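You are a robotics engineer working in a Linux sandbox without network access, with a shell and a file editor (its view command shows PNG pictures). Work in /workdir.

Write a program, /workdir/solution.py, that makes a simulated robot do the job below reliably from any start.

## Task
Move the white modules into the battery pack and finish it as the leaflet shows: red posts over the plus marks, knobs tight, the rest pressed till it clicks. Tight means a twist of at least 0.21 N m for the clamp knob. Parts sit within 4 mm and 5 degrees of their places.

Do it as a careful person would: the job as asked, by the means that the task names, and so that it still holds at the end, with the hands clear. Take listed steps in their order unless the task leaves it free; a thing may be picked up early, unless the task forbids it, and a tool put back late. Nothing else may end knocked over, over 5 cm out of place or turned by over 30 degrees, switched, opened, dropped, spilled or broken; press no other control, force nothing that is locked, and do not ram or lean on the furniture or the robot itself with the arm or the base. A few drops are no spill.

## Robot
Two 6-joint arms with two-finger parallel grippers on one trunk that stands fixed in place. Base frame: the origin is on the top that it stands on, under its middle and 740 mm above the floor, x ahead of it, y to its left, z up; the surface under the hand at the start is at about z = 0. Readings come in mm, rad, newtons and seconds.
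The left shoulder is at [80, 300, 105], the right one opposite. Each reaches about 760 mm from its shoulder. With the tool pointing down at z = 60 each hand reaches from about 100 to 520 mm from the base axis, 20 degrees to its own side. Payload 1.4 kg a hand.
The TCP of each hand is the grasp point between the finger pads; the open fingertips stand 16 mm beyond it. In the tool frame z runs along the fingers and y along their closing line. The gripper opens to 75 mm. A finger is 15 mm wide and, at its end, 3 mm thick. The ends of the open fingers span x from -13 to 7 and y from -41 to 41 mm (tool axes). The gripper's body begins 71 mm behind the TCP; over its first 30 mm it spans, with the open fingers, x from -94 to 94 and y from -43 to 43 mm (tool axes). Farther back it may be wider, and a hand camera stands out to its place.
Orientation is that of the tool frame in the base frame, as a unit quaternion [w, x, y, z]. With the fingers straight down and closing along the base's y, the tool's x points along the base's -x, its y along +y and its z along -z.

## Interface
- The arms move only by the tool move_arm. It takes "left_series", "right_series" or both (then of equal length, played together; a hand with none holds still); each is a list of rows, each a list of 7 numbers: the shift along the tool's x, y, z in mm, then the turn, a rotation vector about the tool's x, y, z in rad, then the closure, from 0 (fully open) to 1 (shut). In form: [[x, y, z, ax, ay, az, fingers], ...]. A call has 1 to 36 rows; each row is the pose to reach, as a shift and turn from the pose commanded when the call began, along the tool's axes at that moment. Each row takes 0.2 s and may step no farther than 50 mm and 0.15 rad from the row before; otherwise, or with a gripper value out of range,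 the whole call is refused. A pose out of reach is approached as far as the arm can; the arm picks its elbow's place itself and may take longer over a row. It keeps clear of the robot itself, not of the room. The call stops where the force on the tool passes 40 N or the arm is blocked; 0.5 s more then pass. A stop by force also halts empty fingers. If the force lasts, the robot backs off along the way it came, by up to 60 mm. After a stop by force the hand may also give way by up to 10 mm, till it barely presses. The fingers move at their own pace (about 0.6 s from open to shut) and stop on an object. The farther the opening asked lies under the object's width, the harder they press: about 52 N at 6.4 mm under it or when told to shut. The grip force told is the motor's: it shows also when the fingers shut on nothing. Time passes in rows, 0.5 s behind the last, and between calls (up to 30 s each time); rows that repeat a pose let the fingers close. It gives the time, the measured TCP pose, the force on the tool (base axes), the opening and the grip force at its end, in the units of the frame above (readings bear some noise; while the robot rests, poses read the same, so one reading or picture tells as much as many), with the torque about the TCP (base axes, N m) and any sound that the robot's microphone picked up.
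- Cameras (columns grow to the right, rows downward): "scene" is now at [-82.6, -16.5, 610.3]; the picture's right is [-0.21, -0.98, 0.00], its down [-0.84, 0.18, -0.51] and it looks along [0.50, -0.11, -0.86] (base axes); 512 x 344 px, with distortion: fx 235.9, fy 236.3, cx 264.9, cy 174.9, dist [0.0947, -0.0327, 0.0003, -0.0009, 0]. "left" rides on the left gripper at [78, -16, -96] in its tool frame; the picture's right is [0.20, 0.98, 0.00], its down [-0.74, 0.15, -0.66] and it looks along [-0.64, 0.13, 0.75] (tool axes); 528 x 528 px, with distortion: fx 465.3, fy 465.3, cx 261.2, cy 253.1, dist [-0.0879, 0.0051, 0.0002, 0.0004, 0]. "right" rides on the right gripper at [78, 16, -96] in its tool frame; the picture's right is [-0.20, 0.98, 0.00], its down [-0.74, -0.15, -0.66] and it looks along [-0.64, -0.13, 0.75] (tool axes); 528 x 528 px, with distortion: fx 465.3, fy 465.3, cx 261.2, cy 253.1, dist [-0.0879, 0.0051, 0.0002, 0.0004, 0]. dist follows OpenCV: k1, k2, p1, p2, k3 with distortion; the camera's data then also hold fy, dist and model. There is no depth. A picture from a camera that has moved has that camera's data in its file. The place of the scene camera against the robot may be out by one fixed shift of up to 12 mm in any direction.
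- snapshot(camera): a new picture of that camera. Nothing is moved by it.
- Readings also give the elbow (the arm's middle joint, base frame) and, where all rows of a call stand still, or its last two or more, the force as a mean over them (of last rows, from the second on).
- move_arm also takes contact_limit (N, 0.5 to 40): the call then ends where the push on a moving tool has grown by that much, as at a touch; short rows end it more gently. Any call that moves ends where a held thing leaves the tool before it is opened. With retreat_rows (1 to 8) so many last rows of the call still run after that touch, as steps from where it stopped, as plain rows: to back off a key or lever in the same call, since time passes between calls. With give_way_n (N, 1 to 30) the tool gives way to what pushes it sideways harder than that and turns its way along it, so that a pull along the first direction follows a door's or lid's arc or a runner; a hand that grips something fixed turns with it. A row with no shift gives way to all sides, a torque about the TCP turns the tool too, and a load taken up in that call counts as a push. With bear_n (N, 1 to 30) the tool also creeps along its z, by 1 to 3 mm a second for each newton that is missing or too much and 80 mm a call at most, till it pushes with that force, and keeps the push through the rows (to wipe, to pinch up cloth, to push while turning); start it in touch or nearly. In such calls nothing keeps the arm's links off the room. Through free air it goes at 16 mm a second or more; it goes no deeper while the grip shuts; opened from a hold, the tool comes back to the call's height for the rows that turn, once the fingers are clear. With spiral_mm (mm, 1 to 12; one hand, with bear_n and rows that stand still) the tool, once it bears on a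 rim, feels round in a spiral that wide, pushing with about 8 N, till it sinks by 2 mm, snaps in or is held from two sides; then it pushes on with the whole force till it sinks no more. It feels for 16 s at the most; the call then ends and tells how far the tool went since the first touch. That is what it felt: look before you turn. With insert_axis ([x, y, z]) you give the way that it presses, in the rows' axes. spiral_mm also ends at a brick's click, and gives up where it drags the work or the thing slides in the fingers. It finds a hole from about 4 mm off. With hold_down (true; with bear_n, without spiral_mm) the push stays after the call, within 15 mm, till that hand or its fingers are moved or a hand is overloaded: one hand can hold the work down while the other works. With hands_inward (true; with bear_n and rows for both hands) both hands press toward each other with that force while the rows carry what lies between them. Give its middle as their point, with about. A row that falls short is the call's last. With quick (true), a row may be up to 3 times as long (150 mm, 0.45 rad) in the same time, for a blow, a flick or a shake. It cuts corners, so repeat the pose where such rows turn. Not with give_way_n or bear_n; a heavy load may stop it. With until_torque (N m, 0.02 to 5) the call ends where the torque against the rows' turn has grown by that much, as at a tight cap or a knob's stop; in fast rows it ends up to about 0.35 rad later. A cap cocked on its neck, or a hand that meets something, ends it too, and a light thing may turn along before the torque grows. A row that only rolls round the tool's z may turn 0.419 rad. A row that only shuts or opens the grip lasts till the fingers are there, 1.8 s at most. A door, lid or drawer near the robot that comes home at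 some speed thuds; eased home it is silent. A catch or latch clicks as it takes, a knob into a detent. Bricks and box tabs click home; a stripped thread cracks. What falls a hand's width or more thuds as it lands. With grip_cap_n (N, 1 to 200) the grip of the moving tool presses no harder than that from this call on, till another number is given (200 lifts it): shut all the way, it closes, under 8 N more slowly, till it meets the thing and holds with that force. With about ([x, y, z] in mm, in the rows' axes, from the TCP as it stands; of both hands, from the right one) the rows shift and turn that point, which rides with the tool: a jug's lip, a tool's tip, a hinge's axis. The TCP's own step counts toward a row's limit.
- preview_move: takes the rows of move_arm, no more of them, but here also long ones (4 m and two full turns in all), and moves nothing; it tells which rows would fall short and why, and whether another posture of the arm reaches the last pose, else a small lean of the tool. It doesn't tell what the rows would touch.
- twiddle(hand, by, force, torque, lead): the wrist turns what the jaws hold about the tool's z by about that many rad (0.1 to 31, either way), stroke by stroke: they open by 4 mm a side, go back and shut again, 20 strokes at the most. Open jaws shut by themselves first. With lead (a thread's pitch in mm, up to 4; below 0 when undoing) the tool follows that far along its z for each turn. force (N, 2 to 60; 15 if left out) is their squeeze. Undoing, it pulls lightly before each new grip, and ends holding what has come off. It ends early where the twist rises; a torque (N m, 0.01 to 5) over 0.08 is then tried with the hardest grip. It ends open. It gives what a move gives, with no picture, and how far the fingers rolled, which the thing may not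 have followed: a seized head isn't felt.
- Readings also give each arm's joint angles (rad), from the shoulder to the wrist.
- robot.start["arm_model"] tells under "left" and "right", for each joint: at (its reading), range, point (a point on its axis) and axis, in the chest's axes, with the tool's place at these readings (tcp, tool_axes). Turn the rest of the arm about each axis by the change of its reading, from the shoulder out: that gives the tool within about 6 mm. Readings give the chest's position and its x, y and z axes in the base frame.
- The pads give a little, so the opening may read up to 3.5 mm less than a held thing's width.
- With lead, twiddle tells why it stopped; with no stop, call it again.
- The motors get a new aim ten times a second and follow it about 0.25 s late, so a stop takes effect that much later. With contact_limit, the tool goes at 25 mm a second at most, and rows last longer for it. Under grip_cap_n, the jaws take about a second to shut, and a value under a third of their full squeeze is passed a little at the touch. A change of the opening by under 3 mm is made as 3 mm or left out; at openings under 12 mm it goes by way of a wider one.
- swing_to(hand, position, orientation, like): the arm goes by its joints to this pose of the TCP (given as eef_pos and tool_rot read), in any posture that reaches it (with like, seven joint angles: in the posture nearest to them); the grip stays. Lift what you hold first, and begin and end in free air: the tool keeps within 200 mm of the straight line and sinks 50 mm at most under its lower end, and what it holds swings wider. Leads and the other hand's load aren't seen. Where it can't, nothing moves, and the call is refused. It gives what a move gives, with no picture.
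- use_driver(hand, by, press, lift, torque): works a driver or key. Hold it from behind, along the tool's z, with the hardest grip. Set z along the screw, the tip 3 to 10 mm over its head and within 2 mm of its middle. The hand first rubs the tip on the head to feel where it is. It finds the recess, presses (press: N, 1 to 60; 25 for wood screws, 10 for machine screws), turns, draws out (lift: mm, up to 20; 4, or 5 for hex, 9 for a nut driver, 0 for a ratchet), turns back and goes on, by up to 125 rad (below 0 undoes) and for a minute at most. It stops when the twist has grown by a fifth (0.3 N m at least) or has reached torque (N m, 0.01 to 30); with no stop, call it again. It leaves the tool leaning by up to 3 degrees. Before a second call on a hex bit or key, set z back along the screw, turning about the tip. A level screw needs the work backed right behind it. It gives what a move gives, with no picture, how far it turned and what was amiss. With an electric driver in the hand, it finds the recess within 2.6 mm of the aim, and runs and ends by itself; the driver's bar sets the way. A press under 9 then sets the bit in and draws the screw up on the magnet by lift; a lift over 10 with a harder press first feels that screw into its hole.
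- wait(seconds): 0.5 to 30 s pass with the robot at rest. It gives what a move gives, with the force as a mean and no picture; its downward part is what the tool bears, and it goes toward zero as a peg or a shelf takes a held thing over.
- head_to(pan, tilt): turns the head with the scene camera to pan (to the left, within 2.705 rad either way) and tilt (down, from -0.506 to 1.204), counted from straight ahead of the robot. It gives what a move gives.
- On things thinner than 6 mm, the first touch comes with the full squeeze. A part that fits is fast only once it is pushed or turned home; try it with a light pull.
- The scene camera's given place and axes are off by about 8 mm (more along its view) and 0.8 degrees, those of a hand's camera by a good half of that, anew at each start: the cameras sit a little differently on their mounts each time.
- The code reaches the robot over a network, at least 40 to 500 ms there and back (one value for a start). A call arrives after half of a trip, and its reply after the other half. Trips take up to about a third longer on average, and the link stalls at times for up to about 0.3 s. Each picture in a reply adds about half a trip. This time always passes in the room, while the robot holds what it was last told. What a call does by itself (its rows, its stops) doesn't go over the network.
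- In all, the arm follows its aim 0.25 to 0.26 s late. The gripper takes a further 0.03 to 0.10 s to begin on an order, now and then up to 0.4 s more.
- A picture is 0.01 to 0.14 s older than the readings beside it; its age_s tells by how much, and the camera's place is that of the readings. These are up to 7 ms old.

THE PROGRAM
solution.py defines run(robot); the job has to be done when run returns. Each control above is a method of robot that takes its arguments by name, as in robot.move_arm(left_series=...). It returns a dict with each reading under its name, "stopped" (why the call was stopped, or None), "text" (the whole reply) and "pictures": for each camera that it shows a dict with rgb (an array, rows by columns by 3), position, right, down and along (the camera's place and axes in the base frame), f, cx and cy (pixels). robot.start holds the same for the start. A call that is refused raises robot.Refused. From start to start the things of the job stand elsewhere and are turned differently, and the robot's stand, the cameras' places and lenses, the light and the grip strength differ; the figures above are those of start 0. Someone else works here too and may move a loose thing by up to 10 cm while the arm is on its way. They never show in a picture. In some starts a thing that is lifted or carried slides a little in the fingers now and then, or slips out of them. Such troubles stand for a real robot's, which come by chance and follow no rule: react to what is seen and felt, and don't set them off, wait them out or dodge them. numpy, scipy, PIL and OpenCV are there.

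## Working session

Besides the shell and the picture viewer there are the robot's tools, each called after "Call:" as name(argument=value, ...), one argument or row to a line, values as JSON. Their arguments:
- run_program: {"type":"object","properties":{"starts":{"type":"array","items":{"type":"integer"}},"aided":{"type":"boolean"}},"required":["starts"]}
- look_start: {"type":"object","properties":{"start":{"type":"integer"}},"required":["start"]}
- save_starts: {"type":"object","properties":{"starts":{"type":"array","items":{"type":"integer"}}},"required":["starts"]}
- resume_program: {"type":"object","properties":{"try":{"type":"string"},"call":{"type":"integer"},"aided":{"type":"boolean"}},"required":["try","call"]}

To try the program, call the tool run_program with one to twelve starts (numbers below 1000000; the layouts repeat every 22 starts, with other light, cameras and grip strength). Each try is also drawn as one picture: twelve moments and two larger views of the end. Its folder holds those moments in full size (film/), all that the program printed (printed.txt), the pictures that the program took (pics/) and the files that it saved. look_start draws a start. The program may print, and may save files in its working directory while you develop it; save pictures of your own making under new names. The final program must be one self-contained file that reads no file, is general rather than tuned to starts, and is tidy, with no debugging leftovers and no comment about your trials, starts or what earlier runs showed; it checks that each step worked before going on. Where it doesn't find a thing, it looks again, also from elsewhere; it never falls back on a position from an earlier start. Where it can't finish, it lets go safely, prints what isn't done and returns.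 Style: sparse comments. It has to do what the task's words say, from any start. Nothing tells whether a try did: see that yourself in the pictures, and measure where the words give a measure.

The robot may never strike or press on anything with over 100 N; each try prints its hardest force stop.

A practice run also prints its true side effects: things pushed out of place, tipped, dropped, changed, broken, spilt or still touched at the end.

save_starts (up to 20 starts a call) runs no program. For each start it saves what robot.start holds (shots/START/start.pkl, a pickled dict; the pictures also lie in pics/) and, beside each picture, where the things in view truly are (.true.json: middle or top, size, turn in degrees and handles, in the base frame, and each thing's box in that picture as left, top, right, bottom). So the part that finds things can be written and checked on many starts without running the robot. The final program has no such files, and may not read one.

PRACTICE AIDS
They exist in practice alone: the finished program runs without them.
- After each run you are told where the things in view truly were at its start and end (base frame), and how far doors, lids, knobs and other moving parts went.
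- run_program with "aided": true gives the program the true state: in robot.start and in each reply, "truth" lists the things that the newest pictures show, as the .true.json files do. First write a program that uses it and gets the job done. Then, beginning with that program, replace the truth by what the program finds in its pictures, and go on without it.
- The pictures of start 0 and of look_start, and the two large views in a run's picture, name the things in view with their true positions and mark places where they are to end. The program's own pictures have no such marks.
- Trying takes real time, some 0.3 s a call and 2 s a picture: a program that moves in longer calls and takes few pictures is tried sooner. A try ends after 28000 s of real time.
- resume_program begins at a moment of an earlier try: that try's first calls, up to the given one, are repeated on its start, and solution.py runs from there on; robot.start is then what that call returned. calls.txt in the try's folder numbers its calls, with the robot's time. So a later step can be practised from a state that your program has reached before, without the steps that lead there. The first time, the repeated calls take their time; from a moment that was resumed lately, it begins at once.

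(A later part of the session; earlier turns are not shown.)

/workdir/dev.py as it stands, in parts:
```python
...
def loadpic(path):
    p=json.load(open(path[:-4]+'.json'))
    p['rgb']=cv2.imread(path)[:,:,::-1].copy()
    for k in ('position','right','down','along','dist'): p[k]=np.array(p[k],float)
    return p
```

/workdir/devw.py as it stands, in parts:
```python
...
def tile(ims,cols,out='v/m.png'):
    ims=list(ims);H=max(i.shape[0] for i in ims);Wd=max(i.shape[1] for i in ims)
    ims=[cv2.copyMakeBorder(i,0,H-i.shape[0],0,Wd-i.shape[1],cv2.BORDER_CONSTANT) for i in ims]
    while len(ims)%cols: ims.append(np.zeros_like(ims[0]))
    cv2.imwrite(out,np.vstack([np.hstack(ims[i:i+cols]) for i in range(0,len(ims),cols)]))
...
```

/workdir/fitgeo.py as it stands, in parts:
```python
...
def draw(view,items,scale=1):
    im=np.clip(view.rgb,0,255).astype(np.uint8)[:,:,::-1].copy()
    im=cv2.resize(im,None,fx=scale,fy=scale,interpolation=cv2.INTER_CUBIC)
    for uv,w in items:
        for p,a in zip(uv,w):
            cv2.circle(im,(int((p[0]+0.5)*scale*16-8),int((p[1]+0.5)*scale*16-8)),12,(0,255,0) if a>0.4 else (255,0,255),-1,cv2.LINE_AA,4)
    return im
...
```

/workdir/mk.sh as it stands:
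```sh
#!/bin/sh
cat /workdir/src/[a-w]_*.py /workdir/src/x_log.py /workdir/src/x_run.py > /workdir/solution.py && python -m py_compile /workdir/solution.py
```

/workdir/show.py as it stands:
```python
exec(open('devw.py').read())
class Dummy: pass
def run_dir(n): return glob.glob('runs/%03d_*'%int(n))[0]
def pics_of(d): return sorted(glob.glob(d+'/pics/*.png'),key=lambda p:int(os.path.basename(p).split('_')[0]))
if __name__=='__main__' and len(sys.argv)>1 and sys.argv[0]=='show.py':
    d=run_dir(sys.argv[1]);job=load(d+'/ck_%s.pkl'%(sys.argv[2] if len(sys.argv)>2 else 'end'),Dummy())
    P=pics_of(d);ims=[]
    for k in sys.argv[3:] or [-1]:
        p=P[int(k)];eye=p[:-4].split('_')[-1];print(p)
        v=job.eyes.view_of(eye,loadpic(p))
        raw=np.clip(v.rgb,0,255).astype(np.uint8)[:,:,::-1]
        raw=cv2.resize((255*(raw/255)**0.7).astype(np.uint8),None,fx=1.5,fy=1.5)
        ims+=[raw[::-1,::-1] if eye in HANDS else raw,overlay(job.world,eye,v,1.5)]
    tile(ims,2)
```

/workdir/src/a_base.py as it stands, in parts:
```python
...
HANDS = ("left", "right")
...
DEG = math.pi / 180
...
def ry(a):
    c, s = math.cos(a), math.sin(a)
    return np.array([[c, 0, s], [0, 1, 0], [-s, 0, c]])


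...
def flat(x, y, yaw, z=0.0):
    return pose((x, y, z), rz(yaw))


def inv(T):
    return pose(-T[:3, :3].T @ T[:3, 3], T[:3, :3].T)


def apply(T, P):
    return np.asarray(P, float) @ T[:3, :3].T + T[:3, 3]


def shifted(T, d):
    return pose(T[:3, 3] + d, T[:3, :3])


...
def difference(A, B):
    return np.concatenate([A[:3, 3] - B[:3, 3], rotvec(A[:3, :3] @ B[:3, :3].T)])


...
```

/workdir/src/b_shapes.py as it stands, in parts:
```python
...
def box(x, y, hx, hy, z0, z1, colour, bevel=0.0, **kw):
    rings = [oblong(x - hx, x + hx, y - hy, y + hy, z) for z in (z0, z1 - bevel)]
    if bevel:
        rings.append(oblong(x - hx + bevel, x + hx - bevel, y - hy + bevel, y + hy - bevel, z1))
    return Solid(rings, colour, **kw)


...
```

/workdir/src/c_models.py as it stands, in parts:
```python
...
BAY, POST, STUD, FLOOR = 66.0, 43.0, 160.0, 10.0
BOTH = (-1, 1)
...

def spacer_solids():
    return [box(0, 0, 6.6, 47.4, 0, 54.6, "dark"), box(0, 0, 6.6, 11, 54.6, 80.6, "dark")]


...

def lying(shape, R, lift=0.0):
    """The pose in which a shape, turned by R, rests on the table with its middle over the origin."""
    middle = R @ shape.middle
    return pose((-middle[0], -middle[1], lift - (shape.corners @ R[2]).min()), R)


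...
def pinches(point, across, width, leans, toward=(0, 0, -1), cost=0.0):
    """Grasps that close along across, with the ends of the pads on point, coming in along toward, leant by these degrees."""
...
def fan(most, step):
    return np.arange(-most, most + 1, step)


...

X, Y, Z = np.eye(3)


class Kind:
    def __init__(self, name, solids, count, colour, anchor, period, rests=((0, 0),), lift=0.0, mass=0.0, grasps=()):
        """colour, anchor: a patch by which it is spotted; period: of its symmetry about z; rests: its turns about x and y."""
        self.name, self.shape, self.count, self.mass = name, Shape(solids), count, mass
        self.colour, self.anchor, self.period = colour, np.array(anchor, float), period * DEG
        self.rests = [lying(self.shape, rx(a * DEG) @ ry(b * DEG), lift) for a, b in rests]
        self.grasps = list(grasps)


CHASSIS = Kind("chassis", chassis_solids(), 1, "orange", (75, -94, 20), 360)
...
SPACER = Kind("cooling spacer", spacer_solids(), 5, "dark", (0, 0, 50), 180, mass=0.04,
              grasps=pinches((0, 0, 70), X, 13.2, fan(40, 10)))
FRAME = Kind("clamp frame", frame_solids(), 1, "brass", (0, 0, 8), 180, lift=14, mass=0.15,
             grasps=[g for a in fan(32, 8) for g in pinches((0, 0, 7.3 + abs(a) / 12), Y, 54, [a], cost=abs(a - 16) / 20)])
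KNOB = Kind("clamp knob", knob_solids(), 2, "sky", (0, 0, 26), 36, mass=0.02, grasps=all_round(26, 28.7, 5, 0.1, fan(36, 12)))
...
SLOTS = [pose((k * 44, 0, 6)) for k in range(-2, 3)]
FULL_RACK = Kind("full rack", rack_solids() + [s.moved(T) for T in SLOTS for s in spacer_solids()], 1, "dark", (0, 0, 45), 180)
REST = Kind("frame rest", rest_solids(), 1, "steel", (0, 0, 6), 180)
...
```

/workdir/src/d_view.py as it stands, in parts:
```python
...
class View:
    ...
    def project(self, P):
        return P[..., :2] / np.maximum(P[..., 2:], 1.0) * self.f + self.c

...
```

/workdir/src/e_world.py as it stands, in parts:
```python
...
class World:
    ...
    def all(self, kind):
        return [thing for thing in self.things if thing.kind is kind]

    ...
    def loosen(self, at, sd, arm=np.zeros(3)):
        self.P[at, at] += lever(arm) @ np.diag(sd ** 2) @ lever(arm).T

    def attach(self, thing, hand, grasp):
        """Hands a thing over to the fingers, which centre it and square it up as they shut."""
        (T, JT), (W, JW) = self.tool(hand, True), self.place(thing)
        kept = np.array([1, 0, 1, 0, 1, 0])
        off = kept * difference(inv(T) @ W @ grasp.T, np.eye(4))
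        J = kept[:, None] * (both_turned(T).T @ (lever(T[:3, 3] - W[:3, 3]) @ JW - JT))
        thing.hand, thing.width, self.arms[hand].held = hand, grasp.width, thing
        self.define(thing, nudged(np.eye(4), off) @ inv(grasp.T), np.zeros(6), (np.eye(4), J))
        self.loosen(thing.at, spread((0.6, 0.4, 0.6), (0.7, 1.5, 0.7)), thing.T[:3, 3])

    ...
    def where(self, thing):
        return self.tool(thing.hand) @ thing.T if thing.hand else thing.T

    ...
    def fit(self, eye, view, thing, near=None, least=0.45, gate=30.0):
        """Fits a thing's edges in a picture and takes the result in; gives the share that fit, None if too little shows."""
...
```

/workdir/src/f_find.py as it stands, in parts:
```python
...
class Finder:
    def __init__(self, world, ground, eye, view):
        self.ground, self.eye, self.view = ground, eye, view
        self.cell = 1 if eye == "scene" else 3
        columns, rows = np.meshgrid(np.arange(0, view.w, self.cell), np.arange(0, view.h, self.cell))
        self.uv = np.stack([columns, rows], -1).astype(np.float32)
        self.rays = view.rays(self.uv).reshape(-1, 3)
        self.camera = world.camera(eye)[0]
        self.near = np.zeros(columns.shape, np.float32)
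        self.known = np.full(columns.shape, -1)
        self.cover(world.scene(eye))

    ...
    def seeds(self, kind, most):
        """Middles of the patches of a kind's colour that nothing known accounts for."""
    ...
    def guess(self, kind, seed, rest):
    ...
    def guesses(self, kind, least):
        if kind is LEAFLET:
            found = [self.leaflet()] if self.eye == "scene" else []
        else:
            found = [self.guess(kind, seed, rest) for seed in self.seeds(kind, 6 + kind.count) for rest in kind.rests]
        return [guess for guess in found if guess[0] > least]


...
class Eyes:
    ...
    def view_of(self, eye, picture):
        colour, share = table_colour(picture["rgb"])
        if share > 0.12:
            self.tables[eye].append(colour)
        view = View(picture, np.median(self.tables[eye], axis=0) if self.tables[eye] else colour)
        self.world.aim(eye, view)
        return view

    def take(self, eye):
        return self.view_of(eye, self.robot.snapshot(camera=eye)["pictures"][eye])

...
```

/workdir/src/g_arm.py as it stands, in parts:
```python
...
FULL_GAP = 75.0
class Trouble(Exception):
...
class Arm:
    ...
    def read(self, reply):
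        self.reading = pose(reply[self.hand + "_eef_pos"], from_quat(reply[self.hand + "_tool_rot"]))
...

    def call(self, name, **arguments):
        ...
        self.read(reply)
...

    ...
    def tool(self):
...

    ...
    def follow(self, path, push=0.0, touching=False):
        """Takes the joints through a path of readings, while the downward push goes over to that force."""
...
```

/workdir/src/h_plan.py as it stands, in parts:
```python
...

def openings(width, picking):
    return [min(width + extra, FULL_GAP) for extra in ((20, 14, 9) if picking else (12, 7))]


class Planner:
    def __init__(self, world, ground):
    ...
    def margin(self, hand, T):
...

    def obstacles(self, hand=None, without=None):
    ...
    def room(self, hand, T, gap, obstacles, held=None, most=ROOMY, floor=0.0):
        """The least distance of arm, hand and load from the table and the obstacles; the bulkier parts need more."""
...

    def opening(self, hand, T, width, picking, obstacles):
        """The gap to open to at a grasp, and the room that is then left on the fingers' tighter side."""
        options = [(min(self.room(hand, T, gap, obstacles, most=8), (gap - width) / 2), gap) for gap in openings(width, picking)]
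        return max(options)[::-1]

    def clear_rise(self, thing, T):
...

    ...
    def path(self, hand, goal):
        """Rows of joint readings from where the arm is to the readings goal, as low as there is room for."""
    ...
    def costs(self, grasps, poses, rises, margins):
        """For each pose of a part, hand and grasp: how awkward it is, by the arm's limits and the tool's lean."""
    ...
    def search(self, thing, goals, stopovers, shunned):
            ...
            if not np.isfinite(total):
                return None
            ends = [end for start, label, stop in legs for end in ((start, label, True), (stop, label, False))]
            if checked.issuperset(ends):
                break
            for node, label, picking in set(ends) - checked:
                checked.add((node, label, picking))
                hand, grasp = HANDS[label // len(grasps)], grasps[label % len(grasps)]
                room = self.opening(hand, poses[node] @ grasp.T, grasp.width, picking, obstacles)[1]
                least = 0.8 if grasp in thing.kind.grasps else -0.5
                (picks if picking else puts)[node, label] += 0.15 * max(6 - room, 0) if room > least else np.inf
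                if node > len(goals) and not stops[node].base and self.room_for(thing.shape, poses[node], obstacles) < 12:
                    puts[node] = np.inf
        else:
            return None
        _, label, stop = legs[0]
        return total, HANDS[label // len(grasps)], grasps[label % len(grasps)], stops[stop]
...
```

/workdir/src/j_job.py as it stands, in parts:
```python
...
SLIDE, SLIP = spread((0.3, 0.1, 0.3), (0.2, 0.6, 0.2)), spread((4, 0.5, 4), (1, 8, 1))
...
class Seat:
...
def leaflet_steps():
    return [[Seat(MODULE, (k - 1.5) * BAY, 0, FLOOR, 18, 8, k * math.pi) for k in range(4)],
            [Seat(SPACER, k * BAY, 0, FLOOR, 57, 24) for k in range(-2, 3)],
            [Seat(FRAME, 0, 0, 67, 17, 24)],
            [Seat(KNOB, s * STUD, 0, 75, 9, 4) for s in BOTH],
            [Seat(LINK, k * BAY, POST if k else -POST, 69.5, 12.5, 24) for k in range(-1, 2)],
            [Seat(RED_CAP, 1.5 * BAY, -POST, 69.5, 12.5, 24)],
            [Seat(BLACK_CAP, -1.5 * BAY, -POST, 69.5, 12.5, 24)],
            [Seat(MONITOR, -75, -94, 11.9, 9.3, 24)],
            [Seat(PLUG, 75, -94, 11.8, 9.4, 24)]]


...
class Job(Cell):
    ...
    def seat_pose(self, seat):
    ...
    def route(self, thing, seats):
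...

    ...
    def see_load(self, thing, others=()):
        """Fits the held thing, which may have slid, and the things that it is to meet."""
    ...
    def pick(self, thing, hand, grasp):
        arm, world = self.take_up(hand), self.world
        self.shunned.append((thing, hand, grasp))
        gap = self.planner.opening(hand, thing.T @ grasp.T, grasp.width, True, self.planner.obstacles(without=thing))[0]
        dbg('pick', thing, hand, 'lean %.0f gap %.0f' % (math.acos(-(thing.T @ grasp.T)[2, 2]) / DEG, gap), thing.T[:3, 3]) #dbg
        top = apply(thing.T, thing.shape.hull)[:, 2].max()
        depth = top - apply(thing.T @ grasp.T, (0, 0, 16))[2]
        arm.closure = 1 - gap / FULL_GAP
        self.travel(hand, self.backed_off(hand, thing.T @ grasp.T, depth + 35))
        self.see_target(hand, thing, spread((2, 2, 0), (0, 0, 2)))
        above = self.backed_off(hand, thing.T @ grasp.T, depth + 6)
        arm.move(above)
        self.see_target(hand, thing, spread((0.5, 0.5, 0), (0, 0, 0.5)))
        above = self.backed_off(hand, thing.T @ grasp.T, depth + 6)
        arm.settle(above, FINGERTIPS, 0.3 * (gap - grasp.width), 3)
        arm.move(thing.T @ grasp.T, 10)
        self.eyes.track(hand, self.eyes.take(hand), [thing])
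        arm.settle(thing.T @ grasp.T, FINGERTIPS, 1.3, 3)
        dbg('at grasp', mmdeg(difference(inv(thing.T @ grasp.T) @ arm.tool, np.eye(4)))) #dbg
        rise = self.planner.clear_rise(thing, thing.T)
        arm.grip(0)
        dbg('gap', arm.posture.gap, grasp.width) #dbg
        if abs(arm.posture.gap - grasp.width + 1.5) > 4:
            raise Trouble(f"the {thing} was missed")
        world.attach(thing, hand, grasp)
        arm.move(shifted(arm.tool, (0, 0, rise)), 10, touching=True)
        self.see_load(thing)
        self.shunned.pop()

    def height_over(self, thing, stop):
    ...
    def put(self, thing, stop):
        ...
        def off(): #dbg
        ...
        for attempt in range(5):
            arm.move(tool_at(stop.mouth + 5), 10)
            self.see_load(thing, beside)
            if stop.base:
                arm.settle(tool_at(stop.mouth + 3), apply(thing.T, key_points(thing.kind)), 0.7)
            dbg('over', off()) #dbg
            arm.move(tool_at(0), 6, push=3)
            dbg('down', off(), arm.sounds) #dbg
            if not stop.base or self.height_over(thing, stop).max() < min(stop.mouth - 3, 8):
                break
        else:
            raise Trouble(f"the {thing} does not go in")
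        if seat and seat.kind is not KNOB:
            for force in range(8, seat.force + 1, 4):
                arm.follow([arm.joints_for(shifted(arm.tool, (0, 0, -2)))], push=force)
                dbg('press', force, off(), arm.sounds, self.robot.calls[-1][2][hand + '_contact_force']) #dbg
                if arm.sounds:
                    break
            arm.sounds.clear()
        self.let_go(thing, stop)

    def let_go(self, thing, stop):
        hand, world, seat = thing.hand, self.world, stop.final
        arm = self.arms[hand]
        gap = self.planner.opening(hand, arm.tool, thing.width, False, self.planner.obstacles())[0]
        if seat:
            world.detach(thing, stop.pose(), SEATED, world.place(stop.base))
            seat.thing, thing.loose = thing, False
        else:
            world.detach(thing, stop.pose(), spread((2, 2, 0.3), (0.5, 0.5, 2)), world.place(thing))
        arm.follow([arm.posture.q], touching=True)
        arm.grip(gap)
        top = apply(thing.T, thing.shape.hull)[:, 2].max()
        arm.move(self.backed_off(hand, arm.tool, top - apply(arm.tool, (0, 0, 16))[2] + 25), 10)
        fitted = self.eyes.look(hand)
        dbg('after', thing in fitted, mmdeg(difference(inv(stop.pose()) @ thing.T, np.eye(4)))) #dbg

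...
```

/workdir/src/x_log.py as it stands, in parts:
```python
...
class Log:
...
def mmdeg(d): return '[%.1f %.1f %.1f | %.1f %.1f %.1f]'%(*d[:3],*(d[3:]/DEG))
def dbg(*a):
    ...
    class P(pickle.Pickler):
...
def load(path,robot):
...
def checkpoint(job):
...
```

View /workdir/v/m.png

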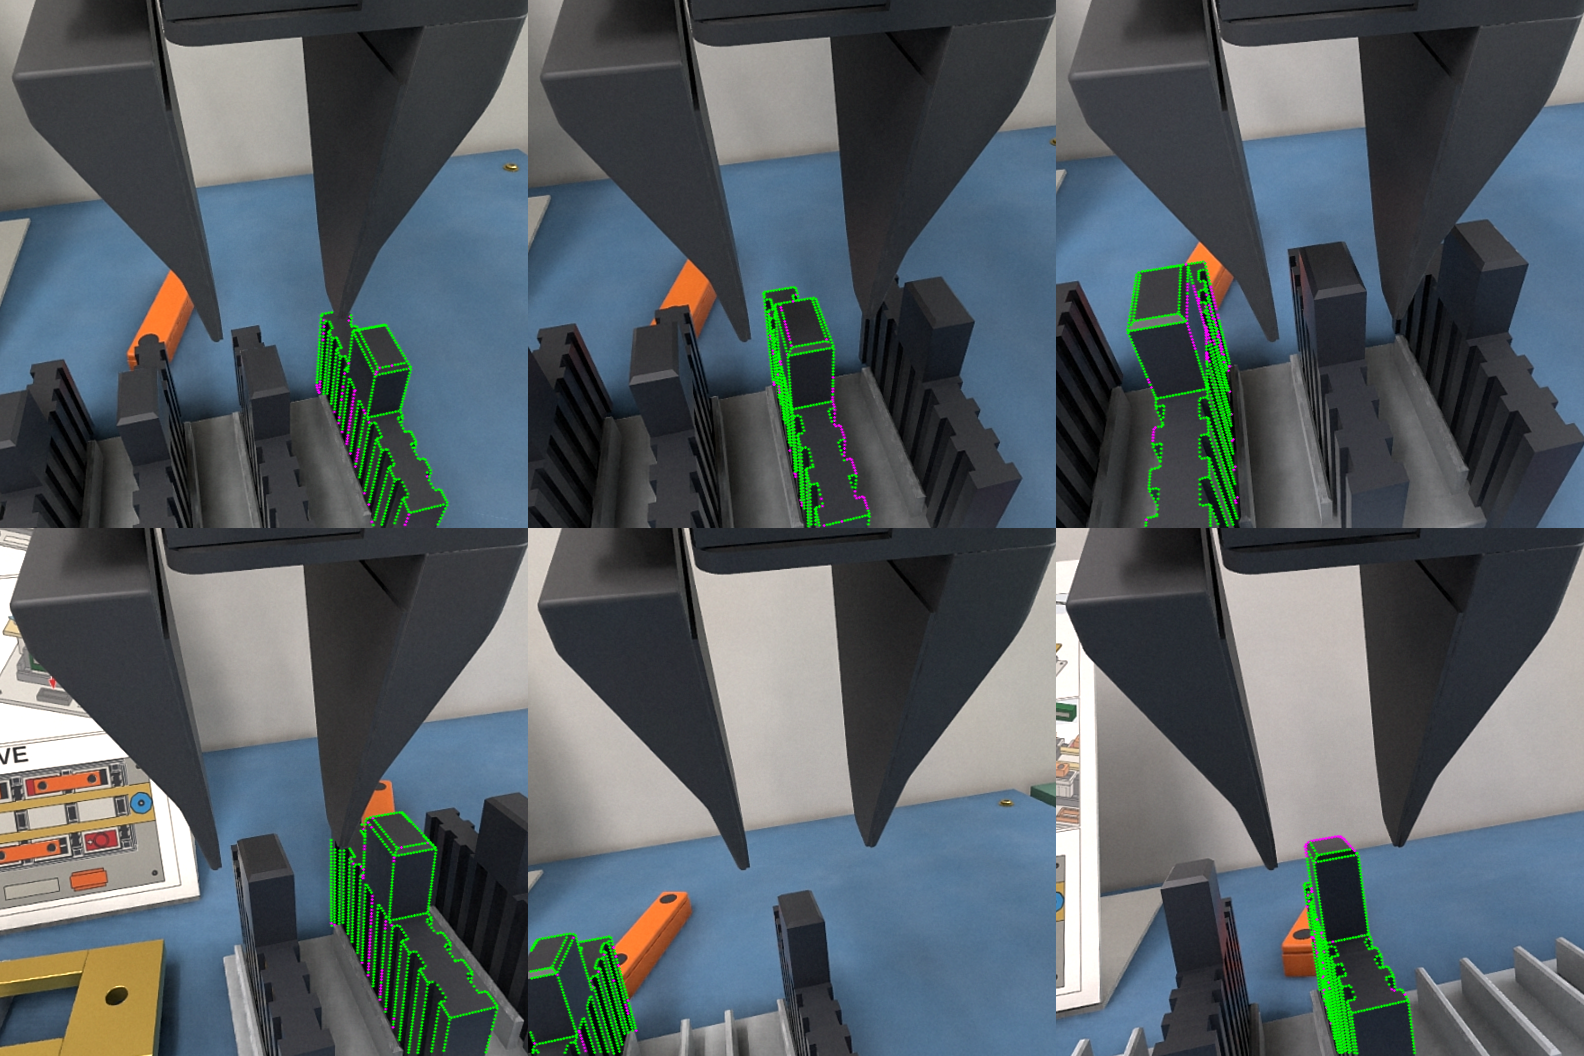

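```bash
cd /workdir; python - <<'E'
p='src/c_models.py';s=open(p).read()
s=s.replace("""def spacer_solids():
    return [box(0, 0, 6.6, 47.4, 0, 54.6, "dark"), box(0, 0, 6.6, 11, 54.6, 80.6, "dark")]
""","""def spacer_solids(ribbed=True):
    ribs = [box(0, k * 11.2, 6.7, 2.46, 0, 55.2, "dark", bulk=k % 2 == 0) for k in range(-4, 5) if ribbed]
    return [box(0, 0, 4.55 if ribbed else 6.7, 47.2, 0, 55.2, "dark"), box(0, 0, 6.7, 11, 55.2, 82.1, "dark", 1.5)] + ribs
""").replace("for s in spacer_solids()]","for s in spacer_solids(False)]").replace("pinches((0, 0, 70), X, 13.2,","pinches((0, 0, 70), X, 13.4,")
open(p,'w').write(s)
p='src/h_plan.py';s=open(p).read()
s=s.replace("""def openings(width, picking):
    return [min(width + extra, FULL_GAP) for extra in ((20, 14, 9) if picking else (12, 7))]


""","")
s=s.replace("""    def opening(self, hand, T, width, picking, obstacles):""","""    def opening(self, hand, T, width, obstacles):""")
s=s.replace("""        options = [(min(self.room(hand, T, gap, obstacles, most=8), (gap - width) / 2), gap) for gap in openings(width, picking)]
        return max(options)[::-1]
""","""        best = (-np.inf, FULL_GAP)
        for gap in np.minimum(width + np.array([20, 14, 10, 7]), FULL_GAP):
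            if (gap - width) / 2 > best[0]:
                best = max(best, (min(self.room(hand, T, gap, obstacles, most=8), (gap - width) / 2), float(gap)))
        return best[::-1]
""").replace("grasp.width, picking, obstacles)","grasp.width, obstacles)")
open(p,'w').write(s)
p='src/j_job.py';s=open(p).read()
s=s.replace("grasp.width, True, self","grasp.width, self").replace("thing.width, False, self","thing.width, self")
s=s.replace("FLOOR, 57, 24)","FLOOR, 57, 8)").replace("Seat(FRAME, 0, 0, 67, 17, 24)","Seat(FRAME, 0, 0, 67, 17, 8)")
s=s.replace("""            if not stop.base or self.height_over(thing, stop).max() < min(stop.mouth - 3, 8):""","""            if thing.kind is KNOB or not stop.base or self.height_over(thing, stop).max() < min(stop.mouth - 3, 8):""")
s=s.replace("""        self.let_go(thing, stop)

""","""        if seat and seat.kind is KNOB:
            checkpoint(self) #dbg
            self.see_load(thing, beside)
            dbg('knob', off()) #dbg
            arm.follow([arm.posture.q], touching=True)
            for _ in range(3):
                reply = arm.call("twiddle", hand=hand, by=20, force=20, torque=0.3, lead=1.0)
                dbg(reply['text'][:400], off()) #dbg
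                self.eyes.take(hand)
            raise Trouble("enough")
        self.let_go(thing, stop)

""")
open(p,'w').write(s)
E
echo '{"parts":19,"from":["014_start17",369]}' > cfg.json; ./mk.sh
```

```text
(no output)
```

Call:
resume_program(
  try="runs/014_start17",
  call=369,
)

```text
start 17: the program ran to its end; ended at 1087 s after 53 calls; force stops 0; side effects: none; picture: runs/015_start17/film.png
truly, at the start (base frame, mm): pack chassis middle [310.0, 48.0, 42.0], turned -92.0 degrees; pack module middle [274.0, 302.0, 36.0], turned 87.0 degrees; pack module middle [301.0, 390.0, 36.0], turned -80.0 degrees; pack module middle [472.0, 293.0, 36.0], turned -100.0 degrees; pack module middle [514.0, 414.0, 36.0], turned -3.0 degrees; cooling spacer middle [481.0, -185.0, 47.0], turned -89.0 degrees; cooling spacer middle [482.0, -229.0, 47.0], turned -89.0 degrees; cooling spacer middle [482.0, -273.0, 47.0], turned -89.0 degrees; cooling spacer middle [483.0, -317.0, 47.0], turned -89.0 degrees; cooling spacer middle [483.0, -361.0, 47.0], turned -89.0 degrees; clamp frame middle [507.0, 34.0, 18.0], turned -94.0 degrees; clamp knob middle [275.0, -199.0, 15.0], turned -110.0 degrees; clamp knob middle [159.0, -442.0, 15.0], turned 91.0 degrees; busbar link middle [137.0, -49.0, 9.0], turned -60.0 degrees; busbar link middle [92.0, -154.0, 9.0], turned 55.0 degrees; busbar link middle [603.0, -277.0, 9.0], turned -21.0 degrees
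truly, at the end (base frame, mm): pack chassis middle [310.0, 48.0, 42.0], turned -92.0 degrees; pack module middle [335.0, 81.0, 46.0], turned 88.0 degrees; pack module middle [336.0, 147.0, 46.0], turned -92.0 degrees; pack module middle [333.0, 15.0, 46.0], turned -92.0 degrees; pack module middle [330.0, -52.0, 46.0], turned 88.0 degrees; cooling spacer middle [331.0, -18.0, 51.0], turned -92.0 degrees; cooling spacer middle [338.0, 180.0, 51.0], turned 87.0 degrees; cooling spacer middle [335.0, 114.0, 51.0], turned -92.0 degrees; cooling spacer middle [329.0, -84.0, 51.0], turned -91.0 degrees; cooling spacer middle [334.0, 47.0, 51.0], turned -92.0 degrees; clamp frame middle [359.0, 319.0, 4.0], turned 151.0 degrees; clamp knob middle [275.0, -199.0, 15.0], turned -110.0 degrees; busbar link middle [137.0, -49.0, 9.0], turned -60.0 degrees; busbar link middle [92.0, -154.0, 9.0], turned 55.0 degrees; busbar link middle [603.0, -277.0, 9.0], turned -21.0 degrees; terminal cap middle [359.0, -275.0, 11.0], turned -110.0 degrees
<run_path>.Trouble: the clamp frame is not where it was
422 calls 94s {'move_arm': 71, 'snapshot': 16}
```

```bash
cd /workdir; grep -v "  with" $(ls -d runs/* | tail -1)/dbg.txt
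```

```text
369 --- checkpoint
369 put cooling spacer False lean 10 [130. 100.   0.]
371 load 0.46 2.3 [0.8 0.2 -0.2 | -0.1 0.4 0.2]
373 load 0.45 0.5 [0.1 -0.1 -0.0 | 0.1 0.1 0.1]
373 over [0.7 -0.1 5.7 | -0.0 0.0 -0.1]
374 down [-1.1 2.3 -1.3 | 0.5 0.2 0.2] []
378 after True [-1.5 2.2 -0.4 | 0.1 1.5 -1.3]
378 --- checkpoint
378 costs [0.4]
379 pick cooling spacer left lean 10 gap 33 [130.2  97.3  -0.4]
386 at grasp [0.6 0.1 -0.5 | -0.1 -0.1 0.4]
387 gap 12.5 13.4
389 load 0.45 4.9 [-0.8 1.4 0.3 | -1.1 -0.1 -0.8]
389 --- checkpoint
389 put cooling spacer [-132.    0.   10.] lean 10 [341.4 178.2   9.8]
391 load 0.57 1.6 [0.0 -0.3 0.0 | 0.2 0.0 0.1]
393 load 0.56 0.6 [0.0 -0.1 -0.0 | 0.1 0.0 0.1]
394 over [0.3 -0.1 60.0 | -0.2 -0.1 -0.1]
395 down [-0.6 -0.4 -0.6 | -0.2 0.4 0.1] []
396 press 8 [-0.7 -0.4 -0.7 | -0.2 0.4 0.1] [] [1.5, -0.8, 10.7]
400 after True [-0.1 -0.4 -0.2 | 0.0 0.0 -0.7]
400 --- checkpoint
400 costs [7.6]
400 pick clamp frame left lean 16 gap 74 [510.2  31.   13.6]
407 at grasp [-0.1 -0.5 1.4 | 0.0 0.1 0.2]
408 gap 53.6 54
410 load 0.69 9.5 [0.3 0.1 -0.4 | 1.8 0.2 0.2]
410 --- checkpoint
410 put clamp frame False lean 16 [360. 320.  14.]
413 load 0.58 6.5 [0.1 -0.2 -0.7 | 0.8 -0.2 0.3]
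415 load 0.56 3.2 [0.1 -0.1 -0.4 | 0.6 -0.1 0.2]
415 over [0.1 -0.8 3.8 | -0.9 -0.2 0.1]
416 down [4.3 -0.6 -7.7 | -0.3 -0.7 0.3] []
420 after False [0.1 -0.2 0.1 | -0.0 -0.0 0.0]
420 --- checkpoint
420 costs [3.2]
420 pick clamp frame left lean 8 gap 74 [360.  319.7  14.1]
422 Traceback (most recent call last):
  File "solution.py", line 2053, in run
  File "solution.py", line 1992, in work
  File "solution.py", line 1984, in advance
  File "solution.py", line 1886, in pick
  File "solution.py", line 1861, in see_target
<run_path>.Trouble: the clamp frame is not where it was
```

```bash
cd /workdir; export OMP_NUM_THREADS=1 OPENBLAS_NUM_THREADS=1; cat > t25.py <<'E'
exec(open('show.py').read())
d=run_dir(15);job=load(d+'/ck_400.pkl',Dummy());W=job.world;pl=job.planner
th=W.all(FRAME)[0];seat=job.steps[2][0]
poses=[th.T,job.seat_pose(seat),job.seat_pose(seat)@flat(0,0,math.pi)]
print(pl.clear_rise(th,poses[1]),pl.clear_rise(th,poses[0]))
c=pl.costs(FRAME.grasps,poses,[20,36,36],0.085)
ob=pl.obstacles(without=th)
for h in range(2):
  for k,g in enumerate(FRAME.grasps):
    if np.isfinite(c[:,h,k]).any():
        print(HANDS[h],k,c[:,h,k],[round(float(pl.margin(HANDS[h],T@g.T)),2) for T in poses],[np.round(pl.opening(HANDS[h],T@g.T,g.width,ob),1) for T in poses])
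E
python t25.py
```

```text
36 20
left 0 [ inf 2.87  inf] [-0.67, 0.63, -0.37] [array([74.,  8.]), array([74. , -0.4]), array([74. , -0.6])]
left 1 [3.99  inf 2.87] [0.14, -0.37, 0.63] [array([74.,  8.]), array([74. , -0.6]), array([74. , -0.4])]
left 2 [ inf 2.26  inf] [-0.53, 0.57, -0.29] [array([74.,  8.]), array([74. ,  2.8]), array([68. ,  2.9])]
left 3 [ inf  inf 2.26] [0.02, -0.29, 0.57] [array([74.,  8.]), array([68. ,  2.9]), array([74. ,  2.8])]
left 4 [ inf 1.72  inf] [-0.39, 0.45, -0.22] [array([74.,  8.]), array([68. ,  3.2]), array([68. ,  3.2])]
left 5 [ inf  inf 1.72] [-0.2, -0.22, 0.45] [array([74.,  8.]), array([68. ,  3.2]), array([68. ,  3.2])]
left 6 [ inf 1.48  inf] [-0.26, 0.33, -0.15] [array([74.,  8.]), array([61. ,  2.9]), array([61. ,  2.6])]
left 7 [ inf  inf 1.48] [-0.32, -0.15, 0.33] [array([74.,  8.]), array([61. ,  2.6]), array([61. ,  2.9])]
left 12 [0.72  inf  inf] [0.18, -0.08, 0.01] [array([74.,  8.]), array([61. ,  3.1]), array([61. ,  3.3])]
left 14 [0.81  inf  inf] [0.24, -0.25, 0.05] [array([74.,  8.]), array([61. ,  1.1]), array([61. ,  1.1])]
left 16 [1.32  inf  inf] [0.26, -0.46, 0.08] [array([74.,  8.]), array([61. ,  0.6]), array([61. ,  0.5])]
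right 0 [ inf  inf 2.87] [0.04, -0.66, 0.51] [array([74.,  8.]), array([74. , -0.4]), array([74. , -0.6])]
right 1 [ inf 2.87  inf] [-1.11, 0.51, -0.66] [array([74. ,  5.2]), array([74. , -0.6]), array([74. , -0.4])]
right 2 [ inf  inf 2.26] [-0.25, -0.57, 0.42] [array([74.,  8.]), array([74. ,  2.8]), array([68. ,  2.9])]
right 3 [ inf 2.26  inf] [-0.91, 0.42, -0.57] [array([74.,  8.]), array([68. ,  2.9]), array([74. ,  2.8])]
right 4 [ inf  inf 1.78] [-0.42, -0.4, 0.32] [array([74.,  8.]), array([68. ,  3.2]), array([68. ,  3.2])]
right 5 [ inf 1.78  inf] [-0.71, 0.32, -0.4] [array([74.,  8.]), array([68. ,  3.2]), array([68. ,  3.2])]
```

```bash
cd /workdir; export OMP_NUM_THREADS=1 OPENBLAS_NUM_THREADS=1; ls runs/015*/pics/*.png | tail -9; python show.py 15 410 -5 -4
```

```text
runs/015_start17/pics/455_left.png
runs/015_start17/pics/457_left.png
runs/015_start17/pics/459_left.png
runs/015_start17/pics/461_left.png
runs/015_start17/pics/465_left.png
runs/015_start17/pics/468_left.png
runs/015_start17/pics/470_left.png
runs/015_start17/pics/475_left.png
runs/015_start17/pics/477_left.png
runs/015_start17/pics/465_left.png
runs/015_start17/pics/468_left.png
```

View /workdir/v/m.png

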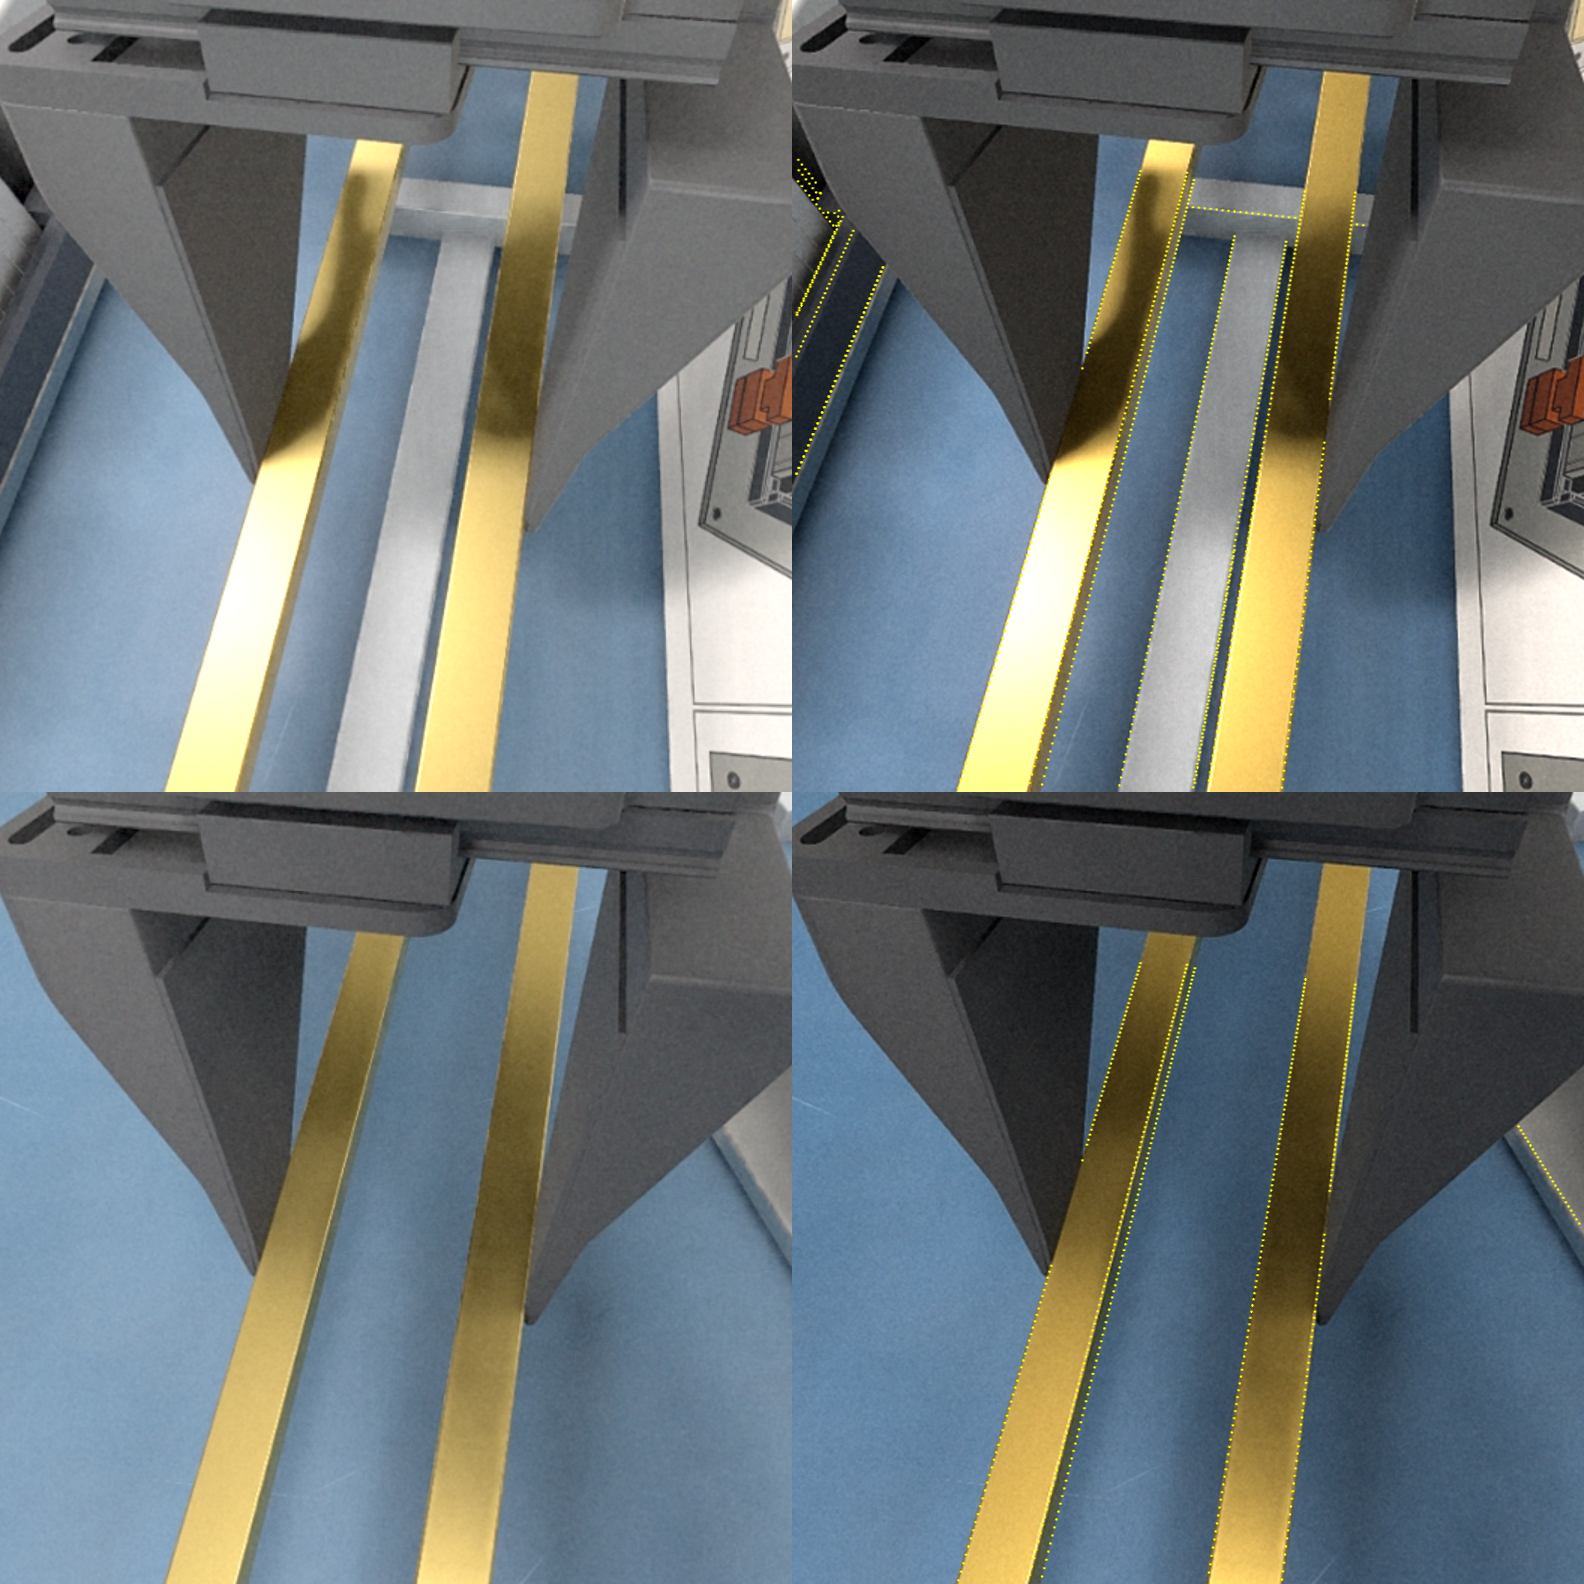

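```bash
cd /workdir; export OMP_NUM_THREADS=1 OPENBLAS_NUM_THREADS=1; python - <<'E'
p='src/c_models.py';s=open(p).read()
s=s.replace("""def lying(shape, R, lift=0.0):""","def lying(shape, R):").replace("lift - (shape.corners @ R[2]).min()","-(shape.corners @ R[2]).min()")
s=s.replace("rests=((0, 0),), lift=0.0, mass","rests=((0, 0),), mass").replace("ry(b * DEG), lift)","ry(b * DEG))")
s=s.replace("""180, lift=14, mass=0.15,
             grasps=[g for a in fan(32, 8) for g in pinches((0, 0, 7.3 + abs(a) / 12), Y, 54, [a], cost=abs(a - 16) / 20)])""","180, mass=0.15, grasps=frame_grasps())")
s=s.replace("""X, Y, Z = np.eye(3)

""","""X, Y, Z = np.eye(3)


def frame_grasps():
    \"\"\"Those near the middle, from which the camera sees a hole, cost least.\"\"\"
    grasps = [g for x in fan(66, 22) for a in fan(32, 8) for g in pinches((x, 0, 7.3 + abs(a) / 12), Y, 54, [a], cost=abs(x) / 45)]
    for grasp in grasps:
        holes = apply(inv(grasp.T), [(s * STUD, 0, 8) for s in BOTH]) - (78, 0, -96)
        grasp.cost += 2.5 * (np.min(holes[:, 0] / holes[:, 2]) < -1.65)
    return grasps

""")
open(p,'w').write(s)
p='src/f_find.py';s=open(p).read()
s=s.replace("""        self.ground, self.eye, self.view = ground, eye, view
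        self.cell""","""        self.ground, self.eye, self.view = ground, eye, view
        self.lifts = {FRAME: (14, 0) if world.all(REST) else (14,), SPACER: (6, 0)}
        self.cell""")
s=s.replace("""            found = [self.guess(kind, seed, rest) for seed in self.seeds(kind, 6 + kind.count) for rest in kind.rests]""",
"""            rests = [shifted(rest, (0, 0, lift)) for rest in kind.rests for lift in self.lifts.get(kind, (0,))]
            found = [self.guess(kind, seed, rest) for seed in self.seeds(kind, 6 + kind.count) for rest in rests]""")
open(p,'w').write(s)
E
echo '{"parts":19,"from":["015_start17",400]}' > cfg.json; ./mk.sh; cat > t25.py <<'E'
exec(open('show.py').read())
d=run_dir(15);job=load(d+'/ck_400.pkl',Dummy());W=job.world;pl=job.planner
th=W.all(FRAME)[0]
t=time.time();r=job.route(th,job.steps[2]);print(r[0],r[1],r[2].T,r[2].cost,r[3].final,time.time()-t)
E
python t25.py
```

```text
3.361398357245288 left [[ 0.85 -0.   -0.53 27.3 ]
 [ 0.   -1.    0.    0.  ]
 [-0.53 -0.   -0.85 18.45]
 [ 0.    0.    0.    1.  ]] 0.4888888888888889 <__main__.Seat object at 0x7f82a9b04150> 0.06991267204284668
```

Call:
resume_program(
  try="runs/015_start17",
  call=400,
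)

```text
start 17: the program ran to its end; ended at 1065 s after 12 calls; force stops 0; side effects: pk frame is still touched; picture: runs/016_start17/film.png
truly, at the start (base frame, mm): pack chassis middle [310.0, 48.0, 42.0], turned -92.0 degrees; pack module middle [274.0, 302.0, 36.0], turned 87.0 degrees; pack module middle [301.0, 390.0, 36.0], turned -80.0 degrees; pack module middle [472.0, 293.0, 36.0], turned -100.0 degrees; pack module middle [514.0, 414.0, 36.0], turned -3.0 degrees; cooling spacer middle [481.0, -185.0, 47.0], turned -89.0 degrees; cooling spacer middle [482.0, -229.0, 47.0], turned -89.0 degrees; cooling spacer middle [482.0, -273.0, 47.0], turned -89.0 degrees; cooling spacer middle [483.0, -317.0, 47.0], turned -89.0 degrees; cooling spacer middle [483.0, -361.0, 47.0], turned -89.0 degrees; clamp frame middle [507.0, 34.0, 18.0], turned -94.0 degrees; clamp knob middle [275.0, -199.0, 15.0], turned -110.0 degrees; clamp knob middle [159.0, -442.0, 15.0], turned 91.0 degrees; busbar link middle [137.0, -49.0, 9.0], turned -60.0 degrees; busbar link middle [92.0, -154.0, 9.0], turned 55.0 degrees; busbar link middle [603.0, -277.0, 9.0], turned -21.0 degrees
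truly, at the end (base frame, mm): pack chassis middle [310.0, 48.0, 42.0], turned -92.0 degrees; pack module middle [335.0, 81.0, 46.0], turned 88.0 degrees; pack module middle [336.0, 147.0, 46.0], turned -92.0 degrees; pack module middle [333.0, 15.0, 46.0], turned -92.0 degrees; pack module middle [330.0, -52.0, 46.0], turned 88.0 degrees; cooling spacer middle [331.0, -18.0, 51.0], turned -92.0 degrees; cooling spacer middle [338.0, 180.0, 51.0], turned 87.0 degrees; cooling spacer middle [335.0, 114.0, 51.0], turned -92.0 degrees; cooling spacer middle [329.0, -84.0, 51.0], turned -91.0 degrees; cooling spacer middle [334.0, 47.0, 51.0], turned -92.0 degrees; clamp frame middle [332.0, 53.0, 115.0], turned -92.0 degrees; clamp knob middle [275.0, -199.0, 15.0], turned -110.0 degrees; clamp knob middle [159.0, -442.0, 15.0], turned 91.0 degrees; busbar link middle [137.0, -49.0, 9.0], turned -60.0 degrees; busbar link middle [92.0, -154.0, 9.0], turned 55.0 degrees; busbar link middle [603.0, -277.0, 9.0], turned -21.0 degrees
<run_path>.Trouble: the clamp frame does not show in the hand
412 calls 19s {'move_arm': 13, 'snapshot': 4}
```

```bash
cd /workdir; cat $(ls -d runs/* | tail -1)/dbg.txt
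```

```text
400 --- checkpoint
400 costs [3.4]
400 pick clamp frame left lean 32 gap 74 [510.2  31.   13.6]
407 at grasp [-0.8 1.0 -1.2 | -0.0 0.2 0.0]
408 gap 53.2 54
410 load 0.45 1.8 [-0.7 0.2 -0.2 | 0.3 0.1 -0.1]
410   with []
410 --- checkpoint
410 put clamp frame [ 0.  0. 67.] lean 32 [336.5  46.5  66.9]
412 Traceback (most recent call last):
  File "solution.py", line 2063, in run
  File "solution.py", line 2002, in work
  File "solution.py", line 1986, in advance
  File "solution.py", line 1931, in put
  File "solution.py", line 1885, in see_load
<run_path>.Trouble: the clamp frame does not show in the hand
```

```bash
cd /workdir; export OMP_NUM_THREADS=1 OPENBLAS_NUM_THREADS=1; cat > fitshow.py <<'E'
exec(open('show.py').read())
def fit_picture(W,eye,v,th,scale=1.5):
    "green: found, magenta: not"
    f=W.last_fit;E=f['edges'];uv=v.project(apply(f['M'],E.points))
    im=draw(v,[(uv,f['w'])],scale)
    return im[::-1,::-1].copy() if eye in HANDS else im
if sys.argv[0]=='fitshow.py':
    d=run_dir(sys.argv[1]);P=pics_of(d);ims=[]
    for k in sys.argv[4:] or [-1]:
        job=load(d+'/ck_%s.pkl'%sys.argv[2],Dummy());W=job.world
        p=P[int(k)] if int(k)<0 else [x for x in P if os.path.basename(x).startswith('%03d'%int(k))][0]
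        eye=p[:-4].split('_')[-1];v=job.eyes.view_of(eye,loadpic(p))
        th=job.held if sys.argv[3]=='held' else min([t for t in W.things if sys.argv[3] in t.kind.name],key=lambda t:np.linalg.norm(W.where(t)[:3,3]-W.tool(eye)[:3,3]))
        W.loosen(th.at,SLIDE,th.T[:3,3]*bool(th.hand));T0=th.T
        print(p,W.fit(eye,v,th,least=0.01),W.last_fit['surprise'],mmdeg(difference(th.T,T0)))
        ims.append(fit_picture(W,eye,v,th))
    tile(ims,2)
E
python fitshow.py 16 410 held -2 -1
```

```text
runs/016_start17/pics/466_left.png 0.4525426840601668 0.36706905103258247 [-0.2 0.0 0.1 | 0.2 0.0 -0.1]
runs/016_start17/pics/468_left.png 0.33959164116819923 0.40866666862953777 [-0.3 0.1 0.3 | -0.0 0.0 0.0]
```

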